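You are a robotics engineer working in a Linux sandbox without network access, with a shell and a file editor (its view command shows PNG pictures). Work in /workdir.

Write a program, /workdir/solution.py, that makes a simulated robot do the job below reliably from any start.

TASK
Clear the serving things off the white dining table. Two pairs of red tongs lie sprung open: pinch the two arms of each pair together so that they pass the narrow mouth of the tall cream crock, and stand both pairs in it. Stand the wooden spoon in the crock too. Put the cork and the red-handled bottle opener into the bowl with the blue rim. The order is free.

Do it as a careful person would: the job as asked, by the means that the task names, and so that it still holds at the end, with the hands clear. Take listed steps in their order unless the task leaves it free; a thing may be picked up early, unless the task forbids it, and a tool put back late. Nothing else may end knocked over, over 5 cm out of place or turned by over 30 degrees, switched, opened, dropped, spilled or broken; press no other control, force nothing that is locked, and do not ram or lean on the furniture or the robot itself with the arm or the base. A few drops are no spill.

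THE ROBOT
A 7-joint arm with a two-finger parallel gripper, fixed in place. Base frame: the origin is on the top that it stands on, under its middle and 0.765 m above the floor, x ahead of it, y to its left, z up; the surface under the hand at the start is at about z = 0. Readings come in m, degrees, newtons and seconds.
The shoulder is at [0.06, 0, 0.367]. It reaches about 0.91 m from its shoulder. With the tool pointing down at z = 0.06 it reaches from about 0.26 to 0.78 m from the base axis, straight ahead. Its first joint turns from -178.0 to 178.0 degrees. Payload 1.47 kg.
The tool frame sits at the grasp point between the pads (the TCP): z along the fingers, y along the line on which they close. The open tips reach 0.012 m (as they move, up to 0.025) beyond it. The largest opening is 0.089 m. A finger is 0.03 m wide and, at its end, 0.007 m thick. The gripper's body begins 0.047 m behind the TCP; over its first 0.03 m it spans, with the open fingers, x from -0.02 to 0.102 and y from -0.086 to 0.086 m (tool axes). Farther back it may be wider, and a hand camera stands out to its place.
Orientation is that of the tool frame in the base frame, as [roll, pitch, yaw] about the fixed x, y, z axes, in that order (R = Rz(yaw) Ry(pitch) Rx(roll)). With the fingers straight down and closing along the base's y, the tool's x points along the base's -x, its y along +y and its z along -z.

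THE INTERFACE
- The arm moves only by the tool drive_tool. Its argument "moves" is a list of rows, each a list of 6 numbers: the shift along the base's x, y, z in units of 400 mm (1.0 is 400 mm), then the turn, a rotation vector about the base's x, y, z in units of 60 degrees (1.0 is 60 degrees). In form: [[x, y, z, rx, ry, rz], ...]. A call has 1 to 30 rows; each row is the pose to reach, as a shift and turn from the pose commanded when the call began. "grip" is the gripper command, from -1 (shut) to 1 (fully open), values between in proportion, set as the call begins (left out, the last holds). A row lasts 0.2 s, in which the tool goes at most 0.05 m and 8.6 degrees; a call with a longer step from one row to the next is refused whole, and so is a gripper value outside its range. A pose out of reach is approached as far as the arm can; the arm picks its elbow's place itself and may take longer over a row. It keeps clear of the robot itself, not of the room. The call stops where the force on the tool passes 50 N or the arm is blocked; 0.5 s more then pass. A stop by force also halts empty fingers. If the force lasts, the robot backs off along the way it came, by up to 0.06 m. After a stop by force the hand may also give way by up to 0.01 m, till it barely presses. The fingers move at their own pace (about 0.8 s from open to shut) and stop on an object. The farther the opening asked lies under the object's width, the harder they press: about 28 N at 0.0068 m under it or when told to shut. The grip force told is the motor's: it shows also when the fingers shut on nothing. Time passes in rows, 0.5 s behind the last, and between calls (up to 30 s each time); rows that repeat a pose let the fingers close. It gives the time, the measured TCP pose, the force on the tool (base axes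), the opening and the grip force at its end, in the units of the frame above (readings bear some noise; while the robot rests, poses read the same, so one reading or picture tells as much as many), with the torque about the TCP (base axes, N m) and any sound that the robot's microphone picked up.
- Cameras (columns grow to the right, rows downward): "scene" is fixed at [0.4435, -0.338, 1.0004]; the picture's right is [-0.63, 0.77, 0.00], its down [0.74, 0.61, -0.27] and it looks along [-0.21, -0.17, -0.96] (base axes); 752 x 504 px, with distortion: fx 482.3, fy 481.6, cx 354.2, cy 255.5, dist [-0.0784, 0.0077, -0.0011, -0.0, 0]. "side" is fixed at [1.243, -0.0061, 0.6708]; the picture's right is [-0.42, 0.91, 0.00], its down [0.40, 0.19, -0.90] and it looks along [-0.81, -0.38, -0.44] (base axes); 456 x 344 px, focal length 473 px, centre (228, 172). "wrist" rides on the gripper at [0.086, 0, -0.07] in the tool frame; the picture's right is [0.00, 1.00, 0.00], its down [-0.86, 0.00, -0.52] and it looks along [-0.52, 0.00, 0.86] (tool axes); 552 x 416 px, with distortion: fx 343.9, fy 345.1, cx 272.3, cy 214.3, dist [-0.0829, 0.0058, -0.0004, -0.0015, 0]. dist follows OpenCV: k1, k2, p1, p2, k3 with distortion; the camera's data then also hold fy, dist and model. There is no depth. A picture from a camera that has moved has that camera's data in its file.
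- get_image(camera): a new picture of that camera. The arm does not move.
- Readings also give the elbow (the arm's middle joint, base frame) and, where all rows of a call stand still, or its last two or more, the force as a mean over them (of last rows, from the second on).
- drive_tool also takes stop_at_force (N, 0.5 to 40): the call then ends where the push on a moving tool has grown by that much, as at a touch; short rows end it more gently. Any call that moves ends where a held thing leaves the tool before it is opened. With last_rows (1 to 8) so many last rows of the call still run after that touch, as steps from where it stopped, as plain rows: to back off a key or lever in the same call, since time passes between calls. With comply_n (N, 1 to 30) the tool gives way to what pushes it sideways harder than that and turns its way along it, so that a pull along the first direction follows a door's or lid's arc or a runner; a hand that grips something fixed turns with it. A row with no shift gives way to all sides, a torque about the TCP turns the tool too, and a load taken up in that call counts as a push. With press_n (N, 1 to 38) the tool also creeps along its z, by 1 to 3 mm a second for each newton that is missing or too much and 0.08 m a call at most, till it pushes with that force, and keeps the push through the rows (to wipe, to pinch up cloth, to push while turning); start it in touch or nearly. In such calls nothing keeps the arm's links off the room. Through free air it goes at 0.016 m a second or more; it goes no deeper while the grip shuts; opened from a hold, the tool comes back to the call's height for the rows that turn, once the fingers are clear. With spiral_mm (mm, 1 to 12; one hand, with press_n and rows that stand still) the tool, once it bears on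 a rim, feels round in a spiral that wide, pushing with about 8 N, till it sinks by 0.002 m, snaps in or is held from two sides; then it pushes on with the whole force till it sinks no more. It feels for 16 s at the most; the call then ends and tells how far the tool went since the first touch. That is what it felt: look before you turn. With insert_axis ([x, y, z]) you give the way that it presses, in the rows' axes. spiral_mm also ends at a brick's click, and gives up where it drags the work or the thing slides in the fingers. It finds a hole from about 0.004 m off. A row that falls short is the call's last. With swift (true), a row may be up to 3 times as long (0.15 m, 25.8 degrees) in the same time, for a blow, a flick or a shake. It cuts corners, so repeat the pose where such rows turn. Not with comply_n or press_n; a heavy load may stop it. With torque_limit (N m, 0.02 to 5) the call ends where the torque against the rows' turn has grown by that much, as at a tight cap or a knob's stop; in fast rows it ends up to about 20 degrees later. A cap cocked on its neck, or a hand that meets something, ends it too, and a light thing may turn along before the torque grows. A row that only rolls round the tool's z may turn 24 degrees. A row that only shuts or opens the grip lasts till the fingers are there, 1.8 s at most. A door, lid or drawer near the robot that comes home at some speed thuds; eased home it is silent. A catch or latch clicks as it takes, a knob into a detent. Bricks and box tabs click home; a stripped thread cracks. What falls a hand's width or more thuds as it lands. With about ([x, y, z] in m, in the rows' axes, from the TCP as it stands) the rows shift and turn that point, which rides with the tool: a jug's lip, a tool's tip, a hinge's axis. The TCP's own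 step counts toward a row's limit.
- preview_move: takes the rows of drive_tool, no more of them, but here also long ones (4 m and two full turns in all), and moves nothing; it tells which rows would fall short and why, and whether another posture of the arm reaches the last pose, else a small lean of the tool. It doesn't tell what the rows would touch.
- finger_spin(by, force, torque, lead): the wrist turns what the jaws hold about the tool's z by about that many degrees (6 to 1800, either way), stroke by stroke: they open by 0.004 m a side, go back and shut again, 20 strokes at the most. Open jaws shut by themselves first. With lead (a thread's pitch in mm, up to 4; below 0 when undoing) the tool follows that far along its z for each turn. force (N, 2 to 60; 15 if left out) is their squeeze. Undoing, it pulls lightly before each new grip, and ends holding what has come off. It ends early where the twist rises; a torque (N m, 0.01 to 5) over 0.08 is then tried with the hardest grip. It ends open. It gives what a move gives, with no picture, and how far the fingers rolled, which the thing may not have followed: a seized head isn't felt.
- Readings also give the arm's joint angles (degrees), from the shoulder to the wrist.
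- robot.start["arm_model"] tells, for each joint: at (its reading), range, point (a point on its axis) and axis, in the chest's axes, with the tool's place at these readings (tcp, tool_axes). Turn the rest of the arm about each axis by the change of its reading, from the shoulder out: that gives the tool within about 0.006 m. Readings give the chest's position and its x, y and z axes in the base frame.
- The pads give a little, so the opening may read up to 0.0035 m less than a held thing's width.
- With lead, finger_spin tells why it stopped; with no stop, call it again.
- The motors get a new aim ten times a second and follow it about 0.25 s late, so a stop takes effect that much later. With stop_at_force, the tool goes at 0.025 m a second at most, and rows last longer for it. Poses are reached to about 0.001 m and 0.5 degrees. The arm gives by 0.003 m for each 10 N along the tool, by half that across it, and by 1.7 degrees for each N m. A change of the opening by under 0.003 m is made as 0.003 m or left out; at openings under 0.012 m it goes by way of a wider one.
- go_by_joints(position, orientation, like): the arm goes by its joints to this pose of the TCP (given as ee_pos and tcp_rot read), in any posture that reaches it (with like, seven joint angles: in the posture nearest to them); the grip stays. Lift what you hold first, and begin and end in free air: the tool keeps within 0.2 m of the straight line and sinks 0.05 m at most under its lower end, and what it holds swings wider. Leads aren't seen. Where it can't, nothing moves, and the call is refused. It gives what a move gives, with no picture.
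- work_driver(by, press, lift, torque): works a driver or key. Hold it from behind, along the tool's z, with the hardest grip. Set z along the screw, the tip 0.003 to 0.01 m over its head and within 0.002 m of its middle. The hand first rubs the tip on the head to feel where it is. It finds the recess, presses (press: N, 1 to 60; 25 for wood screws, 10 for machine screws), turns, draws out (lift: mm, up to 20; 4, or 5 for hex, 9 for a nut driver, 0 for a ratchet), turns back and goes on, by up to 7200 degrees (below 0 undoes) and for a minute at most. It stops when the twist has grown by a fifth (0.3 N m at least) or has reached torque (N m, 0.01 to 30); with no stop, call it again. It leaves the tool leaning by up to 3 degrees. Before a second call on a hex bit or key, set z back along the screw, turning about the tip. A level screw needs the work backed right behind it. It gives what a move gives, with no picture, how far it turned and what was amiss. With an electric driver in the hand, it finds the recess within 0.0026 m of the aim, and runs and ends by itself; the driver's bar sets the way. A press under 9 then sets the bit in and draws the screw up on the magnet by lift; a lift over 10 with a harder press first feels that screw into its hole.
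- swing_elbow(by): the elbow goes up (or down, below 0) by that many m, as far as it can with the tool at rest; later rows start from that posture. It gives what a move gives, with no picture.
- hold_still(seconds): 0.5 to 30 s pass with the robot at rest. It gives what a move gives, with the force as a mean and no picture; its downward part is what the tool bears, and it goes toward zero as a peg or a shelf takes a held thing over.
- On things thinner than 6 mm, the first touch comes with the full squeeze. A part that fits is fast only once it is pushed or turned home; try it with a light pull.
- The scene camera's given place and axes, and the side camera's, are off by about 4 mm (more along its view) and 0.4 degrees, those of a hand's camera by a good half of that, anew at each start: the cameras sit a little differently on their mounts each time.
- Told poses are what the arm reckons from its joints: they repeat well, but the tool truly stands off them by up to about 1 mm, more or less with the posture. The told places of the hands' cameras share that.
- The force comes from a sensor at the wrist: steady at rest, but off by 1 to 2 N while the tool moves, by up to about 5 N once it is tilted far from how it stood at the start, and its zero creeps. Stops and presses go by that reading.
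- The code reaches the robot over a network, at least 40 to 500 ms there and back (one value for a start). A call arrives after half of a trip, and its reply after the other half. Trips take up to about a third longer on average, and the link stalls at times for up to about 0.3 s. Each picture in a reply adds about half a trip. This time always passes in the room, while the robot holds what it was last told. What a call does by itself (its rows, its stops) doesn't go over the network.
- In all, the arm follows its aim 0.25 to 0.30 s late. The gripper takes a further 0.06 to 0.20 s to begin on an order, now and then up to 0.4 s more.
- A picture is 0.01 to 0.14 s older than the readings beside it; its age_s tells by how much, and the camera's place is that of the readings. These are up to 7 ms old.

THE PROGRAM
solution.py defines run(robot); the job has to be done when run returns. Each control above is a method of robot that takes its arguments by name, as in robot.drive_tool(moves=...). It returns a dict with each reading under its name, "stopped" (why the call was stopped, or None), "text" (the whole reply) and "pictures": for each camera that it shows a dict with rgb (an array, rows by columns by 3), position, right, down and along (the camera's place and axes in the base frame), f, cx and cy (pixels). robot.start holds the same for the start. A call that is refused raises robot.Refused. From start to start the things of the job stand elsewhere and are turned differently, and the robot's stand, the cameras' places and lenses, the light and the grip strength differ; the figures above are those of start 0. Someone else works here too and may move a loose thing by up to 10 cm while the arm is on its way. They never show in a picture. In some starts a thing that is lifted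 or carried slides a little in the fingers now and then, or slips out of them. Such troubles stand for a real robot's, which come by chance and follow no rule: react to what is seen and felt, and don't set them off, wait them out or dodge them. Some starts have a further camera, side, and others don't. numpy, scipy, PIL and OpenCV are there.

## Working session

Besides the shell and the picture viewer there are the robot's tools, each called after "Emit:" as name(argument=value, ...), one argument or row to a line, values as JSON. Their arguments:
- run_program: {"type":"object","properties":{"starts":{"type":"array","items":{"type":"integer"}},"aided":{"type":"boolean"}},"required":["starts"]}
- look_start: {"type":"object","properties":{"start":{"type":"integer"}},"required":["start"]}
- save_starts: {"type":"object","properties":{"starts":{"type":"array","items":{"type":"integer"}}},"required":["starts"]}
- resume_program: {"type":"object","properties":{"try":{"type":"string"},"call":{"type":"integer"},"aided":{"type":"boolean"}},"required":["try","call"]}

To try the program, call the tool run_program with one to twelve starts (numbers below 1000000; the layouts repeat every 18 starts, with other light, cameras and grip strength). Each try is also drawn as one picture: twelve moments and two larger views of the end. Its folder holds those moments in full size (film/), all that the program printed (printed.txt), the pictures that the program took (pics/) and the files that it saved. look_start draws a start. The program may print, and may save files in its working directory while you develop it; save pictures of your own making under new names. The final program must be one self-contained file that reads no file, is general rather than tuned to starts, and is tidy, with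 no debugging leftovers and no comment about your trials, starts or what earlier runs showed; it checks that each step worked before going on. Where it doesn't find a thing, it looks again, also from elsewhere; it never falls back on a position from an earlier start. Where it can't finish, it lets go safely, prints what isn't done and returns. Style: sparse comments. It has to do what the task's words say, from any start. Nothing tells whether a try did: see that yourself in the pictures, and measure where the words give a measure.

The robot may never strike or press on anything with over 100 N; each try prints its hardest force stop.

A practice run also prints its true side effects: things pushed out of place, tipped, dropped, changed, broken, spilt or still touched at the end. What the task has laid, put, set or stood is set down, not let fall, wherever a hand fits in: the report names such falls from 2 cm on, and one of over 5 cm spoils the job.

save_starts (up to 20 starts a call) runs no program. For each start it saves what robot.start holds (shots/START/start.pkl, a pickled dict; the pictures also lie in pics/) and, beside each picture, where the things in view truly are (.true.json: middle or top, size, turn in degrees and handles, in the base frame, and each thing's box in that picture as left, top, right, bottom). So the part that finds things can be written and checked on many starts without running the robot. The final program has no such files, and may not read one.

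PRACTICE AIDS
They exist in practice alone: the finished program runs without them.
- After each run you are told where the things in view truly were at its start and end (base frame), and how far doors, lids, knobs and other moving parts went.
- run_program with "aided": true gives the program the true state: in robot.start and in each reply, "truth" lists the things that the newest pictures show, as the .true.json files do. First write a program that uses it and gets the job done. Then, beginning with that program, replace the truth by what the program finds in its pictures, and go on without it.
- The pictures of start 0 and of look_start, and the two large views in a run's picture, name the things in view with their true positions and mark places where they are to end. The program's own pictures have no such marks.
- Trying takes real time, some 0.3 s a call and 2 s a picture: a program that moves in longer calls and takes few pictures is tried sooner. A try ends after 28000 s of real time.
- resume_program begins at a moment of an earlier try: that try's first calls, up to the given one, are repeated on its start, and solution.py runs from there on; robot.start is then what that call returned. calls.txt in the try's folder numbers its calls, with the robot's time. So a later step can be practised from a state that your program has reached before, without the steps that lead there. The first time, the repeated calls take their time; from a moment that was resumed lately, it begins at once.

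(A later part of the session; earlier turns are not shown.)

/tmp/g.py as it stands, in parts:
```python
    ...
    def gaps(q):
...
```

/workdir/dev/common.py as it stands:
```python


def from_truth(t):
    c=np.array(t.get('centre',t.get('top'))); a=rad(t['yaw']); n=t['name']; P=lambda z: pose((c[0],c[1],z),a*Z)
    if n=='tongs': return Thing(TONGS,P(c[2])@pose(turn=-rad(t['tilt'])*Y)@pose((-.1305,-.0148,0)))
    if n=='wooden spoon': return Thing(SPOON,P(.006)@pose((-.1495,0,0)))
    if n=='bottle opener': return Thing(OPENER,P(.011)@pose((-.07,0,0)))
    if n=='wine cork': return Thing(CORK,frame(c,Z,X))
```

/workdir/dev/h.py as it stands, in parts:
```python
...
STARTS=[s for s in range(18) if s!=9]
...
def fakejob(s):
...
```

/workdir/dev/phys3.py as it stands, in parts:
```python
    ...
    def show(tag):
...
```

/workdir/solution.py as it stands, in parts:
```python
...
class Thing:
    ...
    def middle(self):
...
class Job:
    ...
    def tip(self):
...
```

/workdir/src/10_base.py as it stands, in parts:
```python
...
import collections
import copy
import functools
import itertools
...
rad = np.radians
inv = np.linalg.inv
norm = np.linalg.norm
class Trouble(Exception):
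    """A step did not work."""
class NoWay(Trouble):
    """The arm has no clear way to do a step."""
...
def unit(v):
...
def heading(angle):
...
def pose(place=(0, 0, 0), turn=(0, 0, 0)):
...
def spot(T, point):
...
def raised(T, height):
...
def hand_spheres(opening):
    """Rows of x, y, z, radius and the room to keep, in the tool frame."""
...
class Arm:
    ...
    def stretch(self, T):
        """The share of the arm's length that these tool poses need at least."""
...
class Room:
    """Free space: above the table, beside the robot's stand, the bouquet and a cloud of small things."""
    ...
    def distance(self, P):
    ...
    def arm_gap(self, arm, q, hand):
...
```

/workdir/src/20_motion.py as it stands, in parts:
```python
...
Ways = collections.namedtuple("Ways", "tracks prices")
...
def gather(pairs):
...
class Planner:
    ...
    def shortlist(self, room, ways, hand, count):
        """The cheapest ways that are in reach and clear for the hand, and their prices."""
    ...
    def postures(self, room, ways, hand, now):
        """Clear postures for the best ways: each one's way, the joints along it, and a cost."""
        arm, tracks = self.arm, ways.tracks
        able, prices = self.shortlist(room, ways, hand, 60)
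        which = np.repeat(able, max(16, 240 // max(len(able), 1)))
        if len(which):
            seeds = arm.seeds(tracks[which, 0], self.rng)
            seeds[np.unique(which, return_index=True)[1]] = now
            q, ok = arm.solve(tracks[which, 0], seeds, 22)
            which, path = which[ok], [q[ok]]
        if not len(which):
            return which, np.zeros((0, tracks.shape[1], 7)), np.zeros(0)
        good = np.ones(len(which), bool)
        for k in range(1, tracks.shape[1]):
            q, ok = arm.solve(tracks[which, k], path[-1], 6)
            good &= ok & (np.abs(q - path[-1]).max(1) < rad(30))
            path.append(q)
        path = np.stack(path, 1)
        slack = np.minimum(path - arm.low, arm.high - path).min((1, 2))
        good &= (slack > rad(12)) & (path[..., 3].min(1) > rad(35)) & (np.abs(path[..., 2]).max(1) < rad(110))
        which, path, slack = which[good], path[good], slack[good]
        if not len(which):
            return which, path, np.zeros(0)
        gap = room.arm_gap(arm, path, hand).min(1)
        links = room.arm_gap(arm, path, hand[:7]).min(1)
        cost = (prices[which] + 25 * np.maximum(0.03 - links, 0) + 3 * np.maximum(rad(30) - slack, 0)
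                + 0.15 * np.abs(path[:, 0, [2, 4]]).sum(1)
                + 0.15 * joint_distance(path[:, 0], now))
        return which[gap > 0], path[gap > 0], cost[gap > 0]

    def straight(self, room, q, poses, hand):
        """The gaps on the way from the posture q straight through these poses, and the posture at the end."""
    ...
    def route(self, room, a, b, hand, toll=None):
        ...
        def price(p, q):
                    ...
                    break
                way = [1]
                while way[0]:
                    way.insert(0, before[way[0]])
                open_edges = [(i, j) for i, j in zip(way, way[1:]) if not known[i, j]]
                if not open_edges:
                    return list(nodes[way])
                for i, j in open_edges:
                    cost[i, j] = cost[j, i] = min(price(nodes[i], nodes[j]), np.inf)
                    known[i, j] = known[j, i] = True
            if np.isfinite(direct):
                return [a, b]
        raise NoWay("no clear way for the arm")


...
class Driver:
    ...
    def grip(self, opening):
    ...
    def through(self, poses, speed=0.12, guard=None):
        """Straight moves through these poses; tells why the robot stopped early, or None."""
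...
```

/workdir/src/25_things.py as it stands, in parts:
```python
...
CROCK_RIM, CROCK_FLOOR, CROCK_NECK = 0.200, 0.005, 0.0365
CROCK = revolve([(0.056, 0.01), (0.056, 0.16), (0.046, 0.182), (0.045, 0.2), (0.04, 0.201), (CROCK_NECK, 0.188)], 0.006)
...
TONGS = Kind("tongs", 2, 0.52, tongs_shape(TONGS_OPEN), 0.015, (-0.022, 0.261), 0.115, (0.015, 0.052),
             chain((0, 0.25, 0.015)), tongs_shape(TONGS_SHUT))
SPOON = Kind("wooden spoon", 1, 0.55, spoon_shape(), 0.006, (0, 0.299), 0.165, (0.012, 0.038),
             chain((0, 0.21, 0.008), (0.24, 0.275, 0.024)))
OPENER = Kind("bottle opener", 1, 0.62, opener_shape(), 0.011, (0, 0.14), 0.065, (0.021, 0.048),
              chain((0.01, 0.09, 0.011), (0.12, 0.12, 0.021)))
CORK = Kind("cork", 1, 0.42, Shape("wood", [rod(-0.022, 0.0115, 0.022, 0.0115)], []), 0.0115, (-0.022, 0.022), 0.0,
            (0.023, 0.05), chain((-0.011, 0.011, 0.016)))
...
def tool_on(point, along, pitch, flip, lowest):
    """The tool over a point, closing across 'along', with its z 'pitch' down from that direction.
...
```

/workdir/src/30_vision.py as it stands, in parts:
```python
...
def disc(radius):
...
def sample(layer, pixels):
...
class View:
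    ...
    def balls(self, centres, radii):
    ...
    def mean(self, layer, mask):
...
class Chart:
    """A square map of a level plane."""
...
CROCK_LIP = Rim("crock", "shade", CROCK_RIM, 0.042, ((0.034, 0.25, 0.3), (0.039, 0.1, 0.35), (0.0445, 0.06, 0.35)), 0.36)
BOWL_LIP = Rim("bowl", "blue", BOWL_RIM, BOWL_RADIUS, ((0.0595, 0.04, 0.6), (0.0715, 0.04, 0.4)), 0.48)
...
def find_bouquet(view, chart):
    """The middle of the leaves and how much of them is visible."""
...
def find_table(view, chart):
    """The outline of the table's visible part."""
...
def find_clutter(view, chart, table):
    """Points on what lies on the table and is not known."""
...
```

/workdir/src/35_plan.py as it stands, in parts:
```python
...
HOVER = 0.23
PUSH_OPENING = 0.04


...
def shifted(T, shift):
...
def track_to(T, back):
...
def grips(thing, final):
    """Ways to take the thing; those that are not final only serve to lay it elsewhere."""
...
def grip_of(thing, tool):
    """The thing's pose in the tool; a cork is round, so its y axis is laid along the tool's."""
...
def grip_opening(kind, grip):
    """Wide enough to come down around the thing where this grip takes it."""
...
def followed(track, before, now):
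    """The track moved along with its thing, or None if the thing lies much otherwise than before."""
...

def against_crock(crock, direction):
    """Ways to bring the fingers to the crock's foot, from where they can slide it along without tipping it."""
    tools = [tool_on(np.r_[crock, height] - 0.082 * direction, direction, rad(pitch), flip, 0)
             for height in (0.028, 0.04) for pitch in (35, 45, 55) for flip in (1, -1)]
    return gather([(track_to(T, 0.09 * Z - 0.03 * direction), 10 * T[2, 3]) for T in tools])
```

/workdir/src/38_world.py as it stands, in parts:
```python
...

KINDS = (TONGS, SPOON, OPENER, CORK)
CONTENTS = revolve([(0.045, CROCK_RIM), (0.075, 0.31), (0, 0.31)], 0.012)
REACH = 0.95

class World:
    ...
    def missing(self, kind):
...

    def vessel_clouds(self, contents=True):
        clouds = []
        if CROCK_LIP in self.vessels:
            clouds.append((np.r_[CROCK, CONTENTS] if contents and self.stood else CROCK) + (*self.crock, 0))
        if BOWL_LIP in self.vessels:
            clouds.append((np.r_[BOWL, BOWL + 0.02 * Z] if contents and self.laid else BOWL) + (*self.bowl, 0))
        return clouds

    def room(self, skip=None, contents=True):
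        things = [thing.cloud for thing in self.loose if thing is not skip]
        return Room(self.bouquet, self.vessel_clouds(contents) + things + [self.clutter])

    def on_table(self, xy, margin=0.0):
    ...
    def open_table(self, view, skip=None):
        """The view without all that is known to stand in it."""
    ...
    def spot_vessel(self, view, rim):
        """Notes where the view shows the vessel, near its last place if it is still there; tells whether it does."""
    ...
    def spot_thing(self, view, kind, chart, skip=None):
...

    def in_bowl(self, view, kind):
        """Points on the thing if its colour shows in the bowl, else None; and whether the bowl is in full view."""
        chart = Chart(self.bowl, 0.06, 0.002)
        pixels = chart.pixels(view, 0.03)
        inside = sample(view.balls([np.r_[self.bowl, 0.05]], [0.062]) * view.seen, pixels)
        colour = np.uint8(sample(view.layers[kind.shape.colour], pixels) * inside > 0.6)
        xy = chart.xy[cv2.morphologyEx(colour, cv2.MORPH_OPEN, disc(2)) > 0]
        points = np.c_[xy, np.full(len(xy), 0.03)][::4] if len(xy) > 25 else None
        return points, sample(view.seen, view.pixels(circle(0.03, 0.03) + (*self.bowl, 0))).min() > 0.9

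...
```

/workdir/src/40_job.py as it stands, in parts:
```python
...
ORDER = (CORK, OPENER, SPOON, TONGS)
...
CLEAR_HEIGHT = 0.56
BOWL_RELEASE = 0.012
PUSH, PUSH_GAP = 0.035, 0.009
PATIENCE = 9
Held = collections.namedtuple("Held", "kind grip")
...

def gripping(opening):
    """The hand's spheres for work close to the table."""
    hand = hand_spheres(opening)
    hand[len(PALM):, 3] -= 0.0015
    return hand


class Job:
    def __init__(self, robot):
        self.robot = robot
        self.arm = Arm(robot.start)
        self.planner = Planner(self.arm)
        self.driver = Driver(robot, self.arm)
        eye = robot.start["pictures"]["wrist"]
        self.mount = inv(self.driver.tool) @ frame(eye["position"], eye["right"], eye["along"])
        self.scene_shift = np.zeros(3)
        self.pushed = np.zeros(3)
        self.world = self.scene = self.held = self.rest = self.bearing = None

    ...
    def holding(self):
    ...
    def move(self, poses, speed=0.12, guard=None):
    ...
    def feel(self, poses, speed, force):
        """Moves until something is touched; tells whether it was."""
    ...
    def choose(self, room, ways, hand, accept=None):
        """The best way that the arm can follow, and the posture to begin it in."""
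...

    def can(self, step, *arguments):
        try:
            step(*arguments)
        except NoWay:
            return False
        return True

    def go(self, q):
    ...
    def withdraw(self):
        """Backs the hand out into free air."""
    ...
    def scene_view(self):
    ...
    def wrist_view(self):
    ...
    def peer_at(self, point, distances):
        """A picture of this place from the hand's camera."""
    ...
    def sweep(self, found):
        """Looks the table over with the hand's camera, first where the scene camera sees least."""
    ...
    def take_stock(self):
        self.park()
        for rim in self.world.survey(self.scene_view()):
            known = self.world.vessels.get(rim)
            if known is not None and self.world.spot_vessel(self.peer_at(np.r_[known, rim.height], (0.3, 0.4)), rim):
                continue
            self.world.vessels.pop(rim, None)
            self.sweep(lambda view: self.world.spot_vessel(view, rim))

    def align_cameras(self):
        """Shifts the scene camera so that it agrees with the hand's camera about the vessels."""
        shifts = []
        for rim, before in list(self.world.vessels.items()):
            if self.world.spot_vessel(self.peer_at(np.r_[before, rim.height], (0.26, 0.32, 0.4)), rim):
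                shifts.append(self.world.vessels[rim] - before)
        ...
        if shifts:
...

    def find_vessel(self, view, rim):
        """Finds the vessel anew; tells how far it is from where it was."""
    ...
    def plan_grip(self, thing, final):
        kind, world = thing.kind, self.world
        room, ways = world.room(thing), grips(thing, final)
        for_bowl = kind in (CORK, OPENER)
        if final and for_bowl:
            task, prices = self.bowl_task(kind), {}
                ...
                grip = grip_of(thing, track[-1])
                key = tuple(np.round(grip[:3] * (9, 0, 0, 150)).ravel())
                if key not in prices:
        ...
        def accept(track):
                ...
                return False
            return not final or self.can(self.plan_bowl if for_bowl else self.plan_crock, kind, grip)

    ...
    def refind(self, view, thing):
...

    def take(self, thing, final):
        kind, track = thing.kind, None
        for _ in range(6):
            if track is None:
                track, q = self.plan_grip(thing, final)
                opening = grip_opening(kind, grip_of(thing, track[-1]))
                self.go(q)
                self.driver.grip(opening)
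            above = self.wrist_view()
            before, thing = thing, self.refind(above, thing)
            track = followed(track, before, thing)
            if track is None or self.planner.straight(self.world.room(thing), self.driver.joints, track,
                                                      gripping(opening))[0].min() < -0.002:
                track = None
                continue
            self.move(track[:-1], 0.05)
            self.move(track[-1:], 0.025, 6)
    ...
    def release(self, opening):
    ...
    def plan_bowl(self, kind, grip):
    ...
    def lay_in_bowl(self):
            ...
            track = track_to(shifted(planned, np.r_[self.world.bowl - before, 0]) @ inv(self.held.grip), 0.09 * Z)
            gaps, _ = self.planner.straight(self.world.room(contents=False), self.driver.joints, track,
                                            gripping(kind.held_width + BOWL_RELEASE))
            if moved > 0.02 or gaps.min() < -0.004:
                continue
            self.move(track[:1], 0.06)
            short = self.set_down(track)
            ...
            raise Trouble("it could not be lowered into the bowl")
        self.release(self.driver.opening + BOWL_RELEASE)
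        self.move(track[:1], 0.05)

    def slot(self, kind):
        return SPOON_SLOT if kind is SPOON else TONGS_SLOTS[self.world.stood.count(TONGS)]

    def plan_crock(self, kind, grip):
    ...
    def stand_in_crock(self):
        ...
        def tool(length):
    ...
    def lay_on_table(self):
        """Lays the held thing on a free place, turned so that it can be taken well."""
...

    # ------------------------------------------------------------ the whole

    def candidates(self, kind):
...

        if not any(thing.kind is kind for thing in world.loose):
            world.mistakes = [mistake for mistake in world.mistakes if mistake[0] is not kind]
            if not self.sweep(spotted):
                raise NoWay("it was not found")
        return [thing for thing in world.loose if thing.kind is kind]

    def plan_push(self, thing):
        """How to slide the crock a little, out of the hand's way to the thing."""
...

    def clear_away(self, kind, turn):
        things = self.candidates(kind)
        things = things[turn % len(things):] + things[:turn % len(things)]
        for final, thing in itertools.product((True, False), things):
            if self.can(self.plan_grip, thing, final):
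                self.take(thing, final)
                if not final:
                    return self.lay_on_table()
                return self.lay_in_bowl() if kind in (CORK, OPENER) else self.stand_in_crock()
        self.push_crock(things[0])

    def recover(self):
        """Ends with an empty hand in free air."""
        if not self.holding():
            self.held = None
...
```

View /workdir/shots/2/pics/000_scene.png

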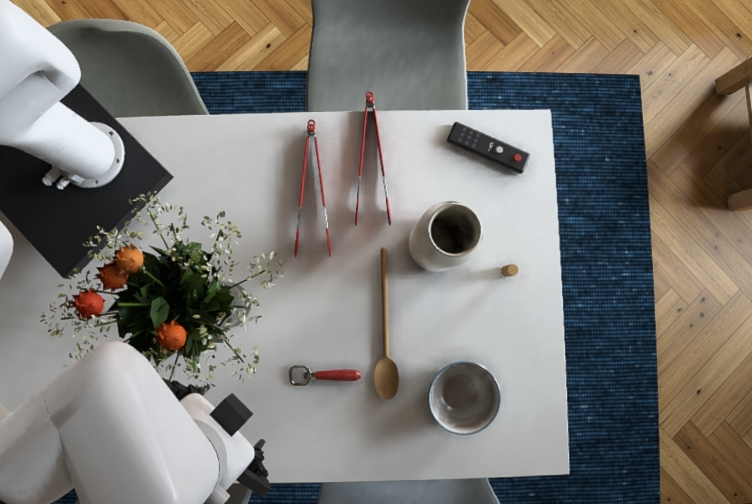

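View /workdir/shots/6/pics/000_scene.png

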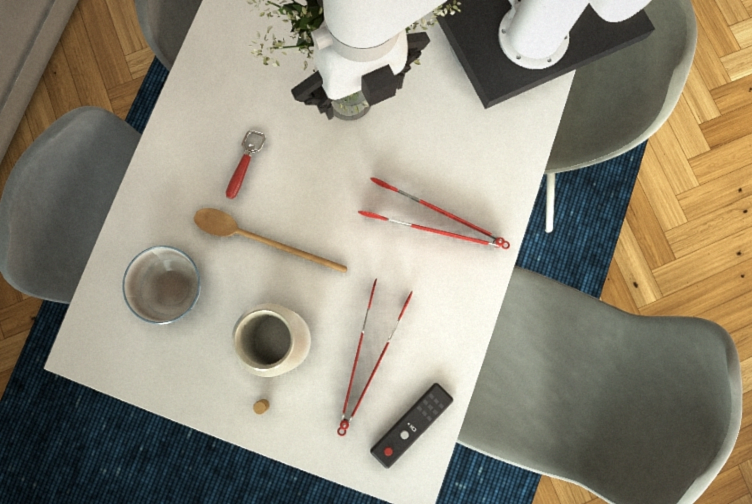

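```bash
cd /workdir && python3 - <<'EOF'
import re
p='src/35_plan.py'; s=open(p).read()
i=s.index('def against_crock')
s=s[:i]+'''def on_rim(crock, direction):
    """Ways to pinch the crock's wall on the side to which it is to be drawn; so it slides without tipping."""
    point, tangent = np.r_[crock, CROCK_RIM - 0.007] + 0.041 * direction, np.cross(Z, direction)
    return gather([(track_to(tool_on(point, tangent, rad(pitch), flip, CROCK_RIM - 0.02), 0.06 * Z), abs(pitch - 90) / 100)
                   for pitch in (90, 80, 100, 70, 110, 60, 120) for flip in (1, -1)])
'''
s=s.replace('PUSH_OPENING = 0.04\n','')
open(p,'w').write(s)

p='src/20_motion.py'; s=open(p).read()
s=s.replace('25 * np.maximum(0.03 - links, 0)','60 * np.maximum(0.025 - links, 0)')
s=s.replace('min(price(nodes[i], nodes[j]), np.inf)','price(nodes[i], nodes[j])')
open(p,'w').write(s)

p='src/38_world.py'; s=open(p).read()
a=s.index('    def in_bowl'); 
s=s[:a]+'''    def spot_in_bowl(self, view, kind):
        """Notes where the thing's colour shows in the bowl; tells whether it does."""
        chart = Chart(self.bowl, 0.06, 0.002)
        pixels = chart.pixels(view, 0.03)
        inside = sample(view.balls([np.r_[self.bowl, 0.05]], [0.062]) * view.seen, pixels)
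        colour = np.uint8(sample(view.layers[kind.shape.colour], pixels) * inside > 0.6)
        xy = chart.xy[cv2.morphologyEx(colour, cv2.MORPH_OPEN, disc(2)) > 0]
        if len(xy) > 25:
            self.laid[kind] = np.c_[xy, np.full(len(xy), 0.03)][::4]
        return len(xy) > 25

    def survey(self, view):
        """Takes stock from a view of the whole table; tells which vessels it does not show."""
        self.table = cv2.convexHull(np.r_[self.table, find_table(view, self.chart)])[:, 0]
        bouquet, visible = find_bouquet(view, self.chart)
        if visible > 0.6:
            self.bouquet = bouquet
        lost = [rim for rim in (CROCK_LIP, BOWL_LIP) if not self.spot_vessel(view, rim)]
        self.loose = []
        for kind in KINDS:
            if kind in FOR_BOWL and BOWL_LIP not in lost and self.spot_in_bowl(view, kind):
                continue
            for count in range(1, kind.count + 1):
                thing = self.spot_thing(view, kind, self.chart)
                if thing is None:
                    break
                self.loose.append(thing)
                self.laid.pop(kind, None)
                if count > self.missing(kind):
                    self.stood.remove(kind)
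        self.clutter = find_clutter(self.open_table(view), self.chart, self.table)
        return lost
'''
s=s.replace('KINDS = (TONGS, SPOON, OPENER, CORK)\n','KINDS = (TONGS, SPOON, OPENER, CORK)\nFOR_BOWL = (OPENER, CORK)\n')
open(p,'w').write(s)

p='src/40_job.py'; s=open(p).read()
s=s.replace('PUSH, PUSH_GAP = 0.035, 0.009\n','RIM_OPENING = 0.032\n')
s=s.replace('self.pushed = np.zeros(3)','self.drawn = np.zeros(2)')
s=s.replace('''        for_bowl = kind in (CORK, OPENER)
        if final and for_bowl:''','''        if final and kind in FOR_BOWL:''')
s=s.replace("key = tuple(np.round(grip[:3] * (9, 0, 0, 150)).ravel())","key = (*np.round(9 * grip[:3, 0]), round(100 * inv(grip)[0, 3]))")
s=s.replace("self.plan_bowl if for_bowl else","self.plan_bowl if kind in FOR_BOWL else")
s=s.replace('''    def take(self, thing, final):
        kind, track = thing.kind, None
        for _ in range(6):
            if track is None:
                track, q = self.plan_grip(thing, final)
                opening = grip_opening(kind, grip_of(thing, track[-1]))
                self.go(q)
                self.driver.grip(opening)
            above = self.wrist_view()
            before, thing = thing, self.refind(above, thing)
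            track = followed(track, before, thing)
            if track is None or self.planner.straight(self.world.room(thing), self.driver.joints, track,
                                                      gripping(opening))[0].min() < -0.002:
                track = None
                continue
''','''    def take(self, thing, final, track, q):
        for _ in range(6):
            if track is None:
                track, q = self.plan_grip(thing, final)
            if q is not None:
                opening = grip_opening(thing.kind, grip_of(thing, track[-1]))
                self.go(q)
                self.driver.grip(opening)
            above = self.wrist_view()
            before, thing = thing, self.refind(above, thing)
            track, q = followed(track, before, thing), None
            if track is None or not self.clear(self.world.room(thing), track, gripping(opening), 0.002):
                track = None
                continue
''')
s=s.replace('''            gaps, _ = self.planner.straight(self.world.room(contents=False), self.driver.joints, track,
                                            gripping(kind.held_width + BOWL_RELEASE))
            if moved > 0.02 or gaps.min() < -0.004:
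                continue
''','''            hand = gripping(kind.held_width + BOWL_RELEASE)
            if moved > 0.02 or not self.clear(self.world.room(contents=False), track, hand, 0.004):
                continue
''')
s=s.replace('''        self.release(self.driver.opening + BOWL_RELEASE)
        self.move(track[:1], 0.05)
''','''        self.release(self.driver.opening + BOWL_RELEASE)
        self.move(track[:1], 0.05)
        if not self.world.spot_in_bowl(self.wrist_view(), kind):
            raise Trouble("it does not show in the bowl")
''')
s=s.replace('''    def can(self, step, *arguments):
        try:
            step(*arguments)
        except NoWay:
            return False
        return True
''','''    def clear(self, room, poses, hand, leeway):
        return self.planner.straight(room, self.driver.joints, poses, hand)[0].min() > -leeway
''')
s=s.replace('self.can(','possible(')
s=s.replace('''def gripping(opening):''','''def possible(plan, *arguments):
    """The plan's result, or None if there is no way."""
    try:
        return plan(*arguments)
    except NoWay:
        return None


def gripping(opening):''')
a=s.index('    def plan_push'); b=s.index('    def recover')
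s=s[:a]+'''    def clear_away(self, kind, turn):
        things = self.candidates(kind)
        things = things[turn % len(things):] + things[:turn % len(things)] if things else []
        for final, thing in itertools.product((True, False), things):
            plan = possible(self.plan_grip, thing, final)
            if plan:
                self.take(thing, final, *plan)
                if not final:
                    return self.lay_on_table()
                return self.lay_in_bowl() if kind in FOR_BOWL else self.stand_in_crock()
        if things:
            self.draw_crock(self.way_aside(things[0]))

'''+s[b:]
s=s.replace('''    # ------------------------------------------------------------ the whole
''','''    # ------------------------------------------------------------ making room

    def slides(self, crock, shift):
        """Whether the crock's way over the table is free."""
        room, foot = self.world.room(crock=False), CROCK[CROCK[:, 2] < 0.07]
        way = np.concatenate([foot + (*xy, 0) for xy in np.linspace(crock, crock + shift, 6)[1:]])
        return (min(room.tree.query(way)[0].min(), room.distance(way).min()) > 0.008
                and self.world.on_table(crock + shift, 0.08))

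    def plan_draw(self, crock, shift):
        tracks, prices = on_rim(crock, unit(np.r_[shift, 0]))
        tracks = np.concatenate([tracks, shifted(tracks, np.r_[shift, 0])[:, ::-1]], 1)
        return self.choose(self.world.room(crock=False), Ways(tracks, prices), hand_spheres(RIM_OPENING))

    def way_aside(self, thing):
        """Where to draw the empty crock, so that the hand gets at a thing behind it."""
        world, options = self.world, []
        if world.stood or CROCK_LIP not in world.vessels:
            raise NoWay("the hand cannot get at it")
        crock, ways = world.crock, grips(thing, False)
        for a, length in itertools.product(rad(np.arange(0, 360, 15)), (0.04, 0.06, 0.08, 0.1)):
            shift = length * heading(a)[:2]
            if self.slides(crock, shift):
                with world.crock_at(crock + shift):
                    best, prices = self.planner.shortlist(world.room(thing), ways, gripping(thing.kind.span), 12)
                options += [(prices[best].mean() - 0.1 * len(best) + 5 * length, *shift)] if len(best) else []
        for _, *shift in sorted(options)[:12]:
            shift = np.array(shift)
            with world.crock_at(crock + shift):
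                helps = possible(self.plan_grip, thing, False)
            if helps and possible(self.plan_draw, crock, shift) and possible(self.plan_draw, crock + shift, -shift):
                return shift
        raise NoWay("the hand cannot get at it")

    def draw_crock(self, shift):
        world, driver = self.world, self.driver
        planned = world.crock
        track, q = self.plan_draw(planned, shift)
        self.go(q)
        driver.grip(RIM_OPENING)
        if self.find_vessel(self.wrist_view(), CROCK_LIP) > 0.015:
            raise Trouble("the crock is not where it was")
        track = shifted(track, np.r_[world.crock - planned, 0])
        self.move(track[:1], 0.05)
        self.move(track[1:3], 0.025, 4)
        driver.grip(0)
        pinched = 0.005 < driver.opening < 0.016
        if pinched:
            self.feel([raised(T, 0.003) for T in track[2:4]], 0.025, 20)
            self.move([raised(driver.tool, -0.003)], 0.02)
            gone = (driver.tool - track[2])[:2, 3]
            world.vessels[CROCK_LIP], self.drawn = world.crock + gone, self.drawn + gone
        driver.grip(RIM_OPENING)
        self.move([raised(driver.tool, 0.06)], 0.05)
        if not pinched:
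            raise Trouble("the fingers did not close on the crock's wall")

    def put_crock_back(self):
        ways = [share * spot(pose(turn=rad(a) * Z), np.r_[-self.drawn, 0])[:2]
                for share, a in itertools.product((1, 0.8, 0.6), (0, 12, -12))]
        for shift in ways:
            if self.slides(self.world.crock, shift) and possible(self.plan_draw, self.world.crock, shift):
                return self.draw_crock(shift)
        raise NoWay("it cannot be put back")

    # ------------------------------------------------------------ the whole
''')
s=s.replace('''        if not any(thing.kind is kind for thing in world.loose):
            world.mistakes''','''        if not any(thing.kind is kind for thing in world.loose):
            if kind in FOR_BOWL and BOWL_LIP in world.vessels:
                if world.spot_in_bowl(self.peer_at(np.r_[world.bowl, 0.03], (0.3, 0.4)), kind):
                    return []
            world.mistakes''')
open(p,'w').write(s)
EOF
sed -n '/def recover/,$p' src/40_job.py
```

```text
    def recover(self):
        """Ends with an empty hand in free air."""
        if not self.holding():
            self.held = None
        self.withdraw()
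        if self.held:
            try:
                self.lay_on_table()
            except Trouble:
                if self.holding():
                    self.driver.through([raised(self.driver.tool, -0.6)], 0.025, 3)
                self.release(self.driver.opening + 0.02)
                self.withdraw()

    def run(self):
        self.move([raised(self.driver.tool, CLEAR_HEIGHT - self.driver.tool[2, 3])])
        self.world = World(self.scene_view())
        self.take_stock()
        self.align_cameras()
        setbacks = collections.Counter()
        for _ in range(40):
            kind = None
            try:
                self.take_stock()
                due = [kind for kind in ORDER if self.world.missing(kind) and setbacks[kind] < PATIENCE]
                if not due:
                    return
                kind = min(due, key=lambda kind: setbacks[kind] // 4)
                self.clear_away(kind, setbacks[kind])
            except (Trouble, self.robot.Refused) as trouble:
                print(f"{kind.name if kind else 'looking round'}: {trouble}")
                setbacks[kind] += 4 if isinstance(trouble, NoWay) else 1
                self.recover()


def run(robot):
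    job = Job(robot)
    try:
        job.run()
    except (Trouble, robot.Refused) as trouble:
        print(f"Stopped: {trouble}")
    left = [kind.name for kind in ORDER for _ in range(job.world.missing(kind) if job.world else kind.count)]
    print("Not done: " + ", ".join(left) if left else "All done.")
```

```bash
cd /workdir && python3 - <<'EOF'
p='src/38_world.py'; s=open(p).read()
s=s.replace('''    def vessel_clouds(self, contents=True):
        clouds = []
        if CROCK_LIP in self.vessels:''','''    @contextlib.contextmanager
    def crock_at(self, xy):
        real, self.vessels[CROCK_LIP] = self.crock, xy
        yield
        self.vessels[CROCK_LIP] = real

    def vessel_clouds(self, contents=True, crock=True):
        clouds = []
        if crock and CROCK_LIP in self.vessels:''')
s=s.replace('''    def room(self, skip=None, contents=True):
        things = [thing.cloud for thing in self.loose if thing is not skip]
        return Room(self.bouquet, self.vessel_clouds(contents) + things + [self.clutter])''','''    def room(self, skip=None, contents=True, crock=True):
        things = [thing.cloud for thing in self.loose if thing is not skip]
        return Room(self.bouquet, self.vessel_clouds(contents, crock) + things + [self.clutter])''')
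open(p,'w').write(s)
p='src/10_base.py'; s=open(p).read()
s=s.replace('import copy\n','import contextlib\nimport copy\n')
open(p,'w').write(s)

p='src/40_job.py'; s=open(p).read()
s=s.replace("self.world = self.scene = self.held = self.rest = self.bearing = None","self.world = self.scene = self.held = self.rest = self.bearing = self.behind_crock = None")
s=s.replace('''        for final, thing in itertools.product((True, False), things):
            plan = possible(self.plan_grip, thing, final)
            if plan:
                self.take(thing, final, *plan)
                if not final:''','''        finals = (False,) if kind is self.behind_crock and kind not in FOR_BOWL else (True, False)
        for final, thing in itertools.product(finals, things):
            plan = possible(self.plan_grip, thing, final)
            if plan:
                self.take(thing, final, *plan)
                self.behind_crock = None
                if not final:''')
s=s.replace('''            self.draw_crock(self.way_aside(things[0]))
''','''            self.draw_crock(self.way_aside(things[0]))
            self.behind_crock = kind
''')
s=s.replace("raise NoWay(\"it cannot be put back\")","raise NoWay(\"there is no way to put it back\")")
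a=s.index('    def recover')
s=s[:a]+'''    def recover(self):
        """Ends with an empty hand in free air."""
        if not self.holding():
            self.held = None
        self.withdraw()
        if self.held:
            try:
                self.lay_on_table()
            except Trouble:
                if self.holding():
                    self.driver.through([raised(self.driver.tool, -0.6)], 0.025, 3)
                self.release(self.driver.opening + 0.02)
                self.withdraw()

    def undone(self):
        kinds = [kind for kind in ORDER for _ in range(self.world.missing(kind) if self.world else kind.count)]
        return kinds + [CROCK_LIP] * bool(norm(self.drawn) > 0.025)

    def next_due(self, setbacks):
        due = [item for item in self.undone() if setbacks[item] < PATIENCE]
        item = min(due, key=lambda item: setbacks[item] // 4, default=None)
        return CROCK_LIP if CROCK_LIP in due and item is not self.behind_crock else item

    def run(self):
        self.move([raised(self.driver.tool, CLEAR_HEIGHT - self.driver.tool[2, 3])])
        self.world = World(self.scene_view())
        setbacks = collections.Counter()
        for _ in range(40):
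            item = None
            try:
                self.take_stock()
                item = self.next_due(setbacks)
                if item is None:
                    return
                if item is CROCK_LIP:
                    self.put_crock_back()
                else:
                    self.clear_away(item, setbacks[item])
            except (Trouble, self.robot.Refused) as trouble:
                print(f"{item.name if item else 'looking round'}: {trouble}")
                setbacks[item] += 4 if isinstance(trouble, NoWay) else 1
                self.recover()


def run(robot):
    job = Job(robot)
    try:
        job.run()
    except (Trouble, robot.Refused) as trouble:
        print(f"Stopped: {trouble}")
    left = ["putting the crock back" if item is CROCK_LIP else item.name for item in job.undone()]
    print("Not done: " + ", ".join(left) if left else "All done.")
'''
s=s.replace('''            self.sweep(lambda view: self.world.spot_vessel(view, rim))
''','''            self.sweep(lambda view: self.world.spot_vessel(view, rim))
        if not self.aligned:
            self.align_cameras()
            self.take_stock()
''')
s=s.replace('''        shifts = []
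        for rim, before''','''        shifts, self.aligned = [], True
        for rim, before''')
s=s.replace("self.scene_shift = np.zeros(3)","self.scene_shift, self.aligned = np.zeros(3), False")
open(p,'w').write(s)
EOF
cat > /tmp/f.py <<'EOF'
exec(open('/workdir/dev/h.py').read())
for s in (list(map(int,sys.argv[1:])) or STARTS):
    j=fakejob(s); w=j.world; print(s,end=' '); home=w.crock
    for k in (CORK,OPENER,SPOON,TONGS,TONGS):
      for _ in range(2):
        t0=time.time(); ok=False
        for final,t in itertools.product((True,False),[t for t in w.loose if t.kind is k]):
            try: tr,q=j.plan_grip(t,final)
            except NoWay: continue
            g=grip_of(t,tr[-1]); gi=inv(g); ok=True; w.loose.remove(t)
            print(f'| {k.name[:3]}{"" if final else " RESTAGE"} x{gi[0,3]*1e3:.0f} d{np.degrees(np.arcsin(-tr[-1][2,2])):.0f} r{j.arm.stretch(tr).max():.2f} g{w.room().arm_gap(j.arm,j.planner.straight(w.room(),q,tr,gripping(.05))[1],hand_spheres(.05)[:10])*1e3:.0f}',end=' ')
            if final and k in(CORK,OPENER):
                tr,q=j.plan_bowl(k,g); at=tr[-1]@g; w.laid[k]=np.array([(*w.bowl,.03)]); print(f'b{np.degrees(np.arcsin(-tr[-1][2,2])):.0f} s{np.degrees(np.arcsin(at[2,0])):.0f} z{spot(at,k.balance*X)[2]*1e3:.0f} r{j.arm.stretch(tr).max():.2f}',end=' ')
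            elif final:
                tr,q=j.plan_crock(k,g); b=np.arctan2(*(tr[3]-tr[2])[1::-1,3]); j.bearing=j.bearing if w.stood else b; w.stood.append(k); print(f'c{np.degrees(b-np.arctan2(w.crock[1],w.crock[0]-.06)):.0f}',end=' ')
            if time.time()-t0>3: print(f'{time.time()-t0:.0f}s',end=' ')
            break
        if ok: w.vessels[CROCK_LIP]=home; break
        try: sh=j.way_aside(t); w.vessels[CROCK_LIP]=w.crock+sh; print('| DRAW',sh.round(3),f'{time.time()-t0:.0f}s',end=' ')
        except NoWay: print('|',k.name,'NONE',end=' '); break
    print(flush=True)
EOF
python3 /tmp/f.py
```

```text
0 | cor x31 d48 r0.93 g26 b38 s80 z44 r0.93 4s | bot x55 d55 r0.94 g21 b30 s30 z65 r0.95 9s | woo x49 d64 r0.77 g50 c-15 | ton x27 d64 r0.78 g50 c-15 | ton x23 d64 r0.54 g50 c-15 
1 | cor x16 d60 r0.59 g38 b60 s90 z38 r0.92 4s | bot x20 d75 r0.89 g12 b61 s14 z57 r0.94 11s | woo x49 d64 r0.70 g50 c-15 | ton x27 d64 r0.71 g50 c-15 | ton x23 d64 r0.51 g50 c-15 
2 | DRAW [0.04  0.069] 2s | cor x31 d48 r0.99 g4 b38 s80 z44 r0.93 3s | bot x55 d55 r0.94 g21 b42 s-22 z62 r0.91 10s | woo RESTAGE x114 d75 r0.81 g23 | ton x27 d64 r0.78 g50 c-15 | ton x23 d64 r0.58 g50 c-15 
3 | cor x15 d75 r0.70 g39 b65 s80 z38 r0.91 5s | bot x50 d60 r0.88 g28 b46 s14 z57 r0.93 13s | woo x49 d64 r0.66 g35 c-15 | ton x27 d64 r0.71 g50 c-15 | ton x23 d64 r0.52 g50 c-15 
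4 | cor x15 d75 r0.70 g50 b65 s80 z38 r0.93 4s | bot x20 d75 r0.89 g12 b61 s14 z57 r0.94 11s | woo x49 d64 r0.70 g50 c-15 | ton x27 d64 r0.71 g50 c-15 | ton x23 d64 r0.51 g50 c-15 
5 | cor x16 d48 r0.56 g21 b68 s70 z37 r0.91 4s | bot x50 d60 r0.88 g25 b46 s14 z57 r0.91 13s | woo x49 d64 r0.62 g50 c-15 | ton x27 d64 r0.64 g50 c-15 | ton x23 d64 r0.44 g50 c-15 
6 | DRAW [-0.058 -0.016] 4s | cor x31 d48 r0.94 g21 b48 s90 z41 r0.88 4s | bot x20 d75 r0.89 g11 b61 s14 z63 r0.91 12s | woo x39 d64 r0.69 g50 c-15 | ton x23 d64 r0.51 g50 c-15 | ton RESTAGE x119 d75 r0.80 g30 
7 | cor x16 d60 r0.64 g43 b60 s90 z38 r0.92 4s | bot x20 d75 r0.89 g12 b61 s14 z57 r0.94 11s | woo x49 d64 r0.70 g50 c-15 | ton x27 d64 r0.71 g50 c-15 | ton x23 d64 r0.51 g50 c-15 
8 | cor x30 d75 r0.80 g30 b55 s70 z43 r0.94 4s | bot x55 d55 r0.94 g21 b30 s30 z65 r0.95 10s | woo x59 d64 r0.77 g6 c-15 | ton x27 d64 r0.78 g50 c-15 | ton x23 d64 r0.68 g50 c-15 
10 | cor x15 d75 r0.65 g50 b75 s90 z35 r0.93 5s | bot x50 d60 r0.88 g24 b46 s14 z57 r0.91 14s | woo x49 d64 r0.62 g50 c-15 | ton x27 d64 r0.64 g50 c-15 | ton x23 d64 r0.44 g50 c-15 
11 | cor x16 d60 r0.81 g39 b60 s30 z39 r0.93 4s | bot x20 d75 r0.89 g12 b61 s14 z57 r0.94 10s | woo x49 d64 r0.70 g50 c-15 | ton x27 d64 r0.71 g50 c-15 | ton x23 d64 r0.51 g50 c-15 
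12 | cor x16 d60 r0.91 g20 b60 s30 z39 r0.93 4s | bot x65 d60 r0.92 g23 b38 s22 z64 r0.90 11s | woo x49 d64 r0.70 g50 c-15 | ton x27 d64 r0.71 g50 c-15 | ton x23 d64 r0.51 g50 c-15 
13 | cor x16 d60 r0.75 g40 b60 s30 z39 r0.93 4s | bot x20 d75 r0.89 g12 b61 s14 z57 r0.94 11s | woo x49 d64 r0.70 g50 c-15 | ton x27 d64 r0.71 g50 c-15 | ton x23 d64 r0.51 g50 c-15 
14 | cor x16 d60 r0.58 g34 b70 s80 z36 r0.91 4s | bot x50 d60 r0.88 g24 b46 s14 z57 r0.91 12s | woo x49 d64 r0.62 g50 c-15 | ton x27 d64 r0.64 g50 c-15 | ton x23 d64 r0.44 g50 c-15 
15 | cor x16 d60 r0.87 g26 b70 s80 z36 r0.91 4s | bot x50 d60 r0.88 g25 b46 s14 z57 r0.83 15s | woo x49 d64 r0.62 g13 c-15 | ton x27 d64 r0.64 g50 c-27 | ton RESTAGE x115 d90 r0.46 g39 
16 | cor x16 d60 r0.66 g38 b60 s90 z44 r0.92 4s | bot x35 d75 r0.88 g1 b61 s14 z57 r0.93 11s | woo x49 d64 r0.69 g50 c-15 | ton x27 d64 r0.71 g50 c-15 | ton x23 d64 r0.51 g50 c-15 
17 | cor x15 d75 r0.79 g50 b65 s80 z38 r0.92 5s | bot x20 d75 r0.89 g12 b61 s14 z57 r0.94 12s | woo x49 d64 r0.70 g50 c-15 | ton x27 d64 r0.71 g50 c-15 | ton x23 d64 r0.51 g50 c-15 
```

```bash
cd /workdir && cat > dev/log.py <<'EOF'


# ---- development logging
import time as _time, traceback as _tb
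_run = run
def run(robot):
    np.set_printoptions(precision=4,suppress=True,linewidth=200)
    f=open('log.txt','w'); S=dict(depth=0,pic=0,truth=[],job=None,call=0); dumps={}
    def L(*a):
        j=S['job']; t=j.driver.reading.get('time',0) if j else 0
        print(f'{t:6.1f} c{S["call"]:<3d}'+' '*S['depth'],*a,file=f,flush=True)
    def ts(t):
        a=t.at; return f'{t.kind.name[:5]}@{t.middle.round(4)} yaw{np.degrees(np.arctan2(a[1,0],a[0,0])):.1f} el{np.degrees(np.arcsin(a[2,0])):.1f}'
    def true(kind,near):
        c=[x for x in (from_truth(t) for t in S['truth'] if 'yaw' in t and 'tilt' in t) if x and x.kind is kind]
        return min(c,key=lambda x:norm(x.middle-near)) if c else None
    def err(t):
        x=true(t.kind,t.middle)
        if x is None: return ''
        d=(t.middle-x.middle)*1e3; return f' ERR {d.round(1)} {np.degrees(np.cross(x.at[:3,0],t.at[:3,0])[2]):.1f}deg'
    def gs(h):
        if not h: return 'None'
        g=h.grip; return f'st{inv(g)[:3,3].round(4)} ax{g[:3,0].round(3)}'
    def fmt(a):
        if isinstance(a,Thing): return ts(a)
        if isinstance(a,(Kind,Rim)): return a.name
        if isinstance(a,(bool,int,str,np.bool_)) or a is None: return str(a)
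        if isinstance(a,float): return f'{a:.4f}'
        if isinstance(a,np.ndarray) and a.size<=3: return str(a)
        return '.'
    class R:
        Refused=robot.Refused; start=robot.start
        def __getattr__(s,n):
            def call(**k):
                S['call']+=1
                try: r=getattr(robot,n)(**k)
                except robot.Refused as e: L('REFUSED',n,str(e)[:150]); raise
                if n=='get_image':
                    S['pic']+=1; S['truth']=r.get('truth',[]); L('pic',S['pic'],k['camera'])
                elif r.get('stopped') or 'grip' in k or r.get('sound'): L(n,'grip' if 'grip' in k else '',r.get('stopped') or '',r.get('sound') or '','p',np.array(r['ee_pos']),'w',r['grip_width'],'F',r['force'])
                return r
            return call
    def wrap(cls,name,after=None,quiet=False):
        old=getattr(cls,name)
        def new(self,*a,**k):
            if not quiet: L(name,*map(fmt,a))
            S['depth']+=1; t0=_time.process_time()
            try: r=old(self,*a,**k)
            except Trouble as e: L('!!',name,type(e).__name__,e); raise
            finally: S['depth']-=1
            if after: L('->',name,after(self,r,*a),f'cpu{_time.process_time()-t0:.0f}' if _time.process_time()-t0>2 else '')
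            return r
        setattr(cls,name,new)
    def wrapf(name,after):
        old=globals()[name]
        def new(*a):
            r=old(*a); L(name,after(r,*a)); return r
        globals()[name]=new
    def vt(n):
        t=[t for t in S['truth'] if n in t['name']]; return np.array(t[0].get('centre',t[0].get('top'))[:2]) if t else None
    for n in 'take lift lay_in_bowl stand_in_crock lay_on_table draw_crock put_crock_back recover withdraw sweep peer_at clear_away'.split(): wrap(Job,n)
    wrap(Job,'insert',lambda j,r,*a:f'{r} tip {j.tip()}')
    wrap(Job,'set_down',lambda j,r,*a:f'{r:.4f} F{j.driver.force}',True)
    wrap(Job,'align_cameras',lambda j,r:j.scene_shift)
    wrap(Job,'way_aside',lambda j,r,*a:r)
    wrap(Job,'go',lambda j,r,q:f'{np.degrees(q).round()} off{np.degrees(j.driver.joints-q).round()}',True)
    wrap(Job,'refind',lambda j,r,*a:ts(r)+err(r),True)
    wrap(Job,'find_grip',lambda j,r,*a:gs(j.held),True)
    wrap(World,'spot_vessel',lambda w,r,v,rim:f'{rim.name} {r} {w.vessels.get(rim)} true {vt(rim.name)}',True)
    wrap(World,'spot_in_bowl',lambda w,r,v,k:f'{k.name} {r}',True)
    wrap(World,'survey',lambda w,r,v:f'lost {[x.name for x in r]} stood {[k.name for k in w.stood]} laid {[k.name for k in w.laid]} clutter {len(w.clutter)}'+''.join('\n                 '+ts(t)+err(t) for t in w.loose),True)
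    wrapf('between_pads',lambda r,a,c,t,p:'None' if r is None else ts(Thing(t.kind,r))+err(Thing(t.kind,r)))
    wrapf('in_hand',lambda r,*a:f'q{r[1]:.2f}')
    _fr=find_rim
    def fr(view,rim,middle,reach,allowed=None):
        r=_fr(view,rim,middle,reach,allowed)
        if allowed is None: L('find_rim',rim.name,r[0]-middle,f'{r[1]:.2f} vis{r[2]:.2f}')
        return r
    globals()['find_rim']=fr
    oi=Job.__init__
    def init(j,r): oi(j,r); S['job']=j
    Job.__init__=init
    if 'prepare' in globals(): prepare()
    try: _run(R())
    except Exception: L(_tb.format_exc()); raise
    L('END cpu',_time.process_time())
EOF
cat > mk.sh <<'EOF'
#!/bin/sh
cd /workdir
if [ "$1" = final ]; then cat src/*.py > solution.py; else cat src/*.py dev/common.py dev/log.py $1 > solution.py; fi
python3 -m py_compile solution.py
EOF
chmod +x mk.sh; ./mk.sh; python3 -m pyflakes solution.py 2>/dev/null | head
```

```text
(no output)
```

Emit:
run_program(
  starts=[4,14],
  aided=true,
)

```text
start 4: the program ran to its end; ended at 369 s after 178 calls; force stops 0; side effects: none; picture: runs/011_start4/film.png
truly, at the start (base frame, m): wine cork middle [0.424, -0.455, 0.022], turned -82.0 degrees; breakfast bowl middle [0.184, -0.778, 0.033], turned 135.0 degrees; bottle opener middle [0.028, -0.566, 0.012], turned 135.0 degrees; wooden spoon middle [0.184, -0.58, 0.008], turned -135.0 degrees; crock top [0.419, -0.61, 0.005], turned -6.0 degrees; tongs middle [0.41, -0.346, 0.013], turned -135.0 degrees; tongs middle [0.283, -0.304, 0.015], turned -135.0 degrees; tied bouquet middle [-0.007, -0.332, 0.214], turned 135.0 degrees; glass vase middle [-0.007, -0.332, 0.118], turned 135.0 degrees
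truly, at the end (base frame, m): wine cork middle [0.181, -0.76, 0.029], turned -121.0 degrees; breakfast bowl middle [0.184, -0.777, 0.033], turned 136.0 degrees; bottle opener middle [0.187, -0.779, 0.075], turned -134.0 degrees; wooden spoon middle [0.435, -0.627, 0.152], turned 178.0 degrees; crock top [0.419, -0.61, 0.005], turned -6.0 degrees; tongs middle [0.407, -0.598, 0.14], turned 28.0 degrees; tongs middle [0.412, -0.618, 0.142], turned 135.0 degrees; tied bouquet middle [-0.007, -0.332, 0.214], turned 135.0 degrees
truly, parts that move: remote channel button slides from 0 (shut) to 2 (open) mm: -0 at the start, -0 to -0 on the way, -0 at the end; remote power button slides from 0 (shut) to 2 (open) mm: -0 at the start, -0 to -0 on the way, -0 at the end
All done.

start 14: the program ran to its end; ended at 357 s after 171 calls; force stops 0; side effects: none; picture: runs/011_start14/film.png
truly, at the start (base frame, m): wine cork middle [0.31, -0.482, 0.022], turned -130.0 degrees; breakfast bowl middle [0.148, -0.742, 0.033], turned 135.0 degrees; bottle opener middle [-0.007, -0.53, 0.012], turned 135.0 degrees; wooden spoon middle [0.149, -0.544, 0.008], turned -135.0 degrees; crock top [0.435, -0.545, 0.005], turned 10.0 degrees; tongs middle [0.375, -0.311, 0.013], turned -135.0 degrees; tongs middle [0.247, -0.268, 0.015], turned -135.0 degrees; tied bouquet middle [-0.042, -0.297, 0.214], turned 135.0 degrees; glass vase middle [-0.042, -0.297, 0.118], turned 135.0 degrees
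truly, at the end (base frame, m): wine cork middle [0.147, -0.741, 0.029], turned -179.0 degrees; breakfast bowl middle [0.149, -0.742, 0.033], turned 137.0 degrees; bottle opener middle [0.151, -0.737, 0.075], turned -135.0 degrees; wooden spoon middle [0.455, -0.555, 0.15], turned -152.0 degrees; tongs middle [0.417, -0.534, 0.14], turned 26.0 degrees; tongs middle [0.423, -0.552, 0.14], turned 119.0 degrees; tied bouquet middle [-0.042, -0.297, 0.214], turned 135.0 degrees; glass vase middle [-0.042, -0.297, 0.118], turned 135.0 degrees
truly, parts that move: remote channel button slides from 0 (shut) to 2 (open) mm: -0 at the start, -0 to -0 on the way, -0 at the end; remote power button slides from 0 (shut) to 2 (open) mm: -0 at the start, -0 to -0 on the way, -0 at the end
All done.
```

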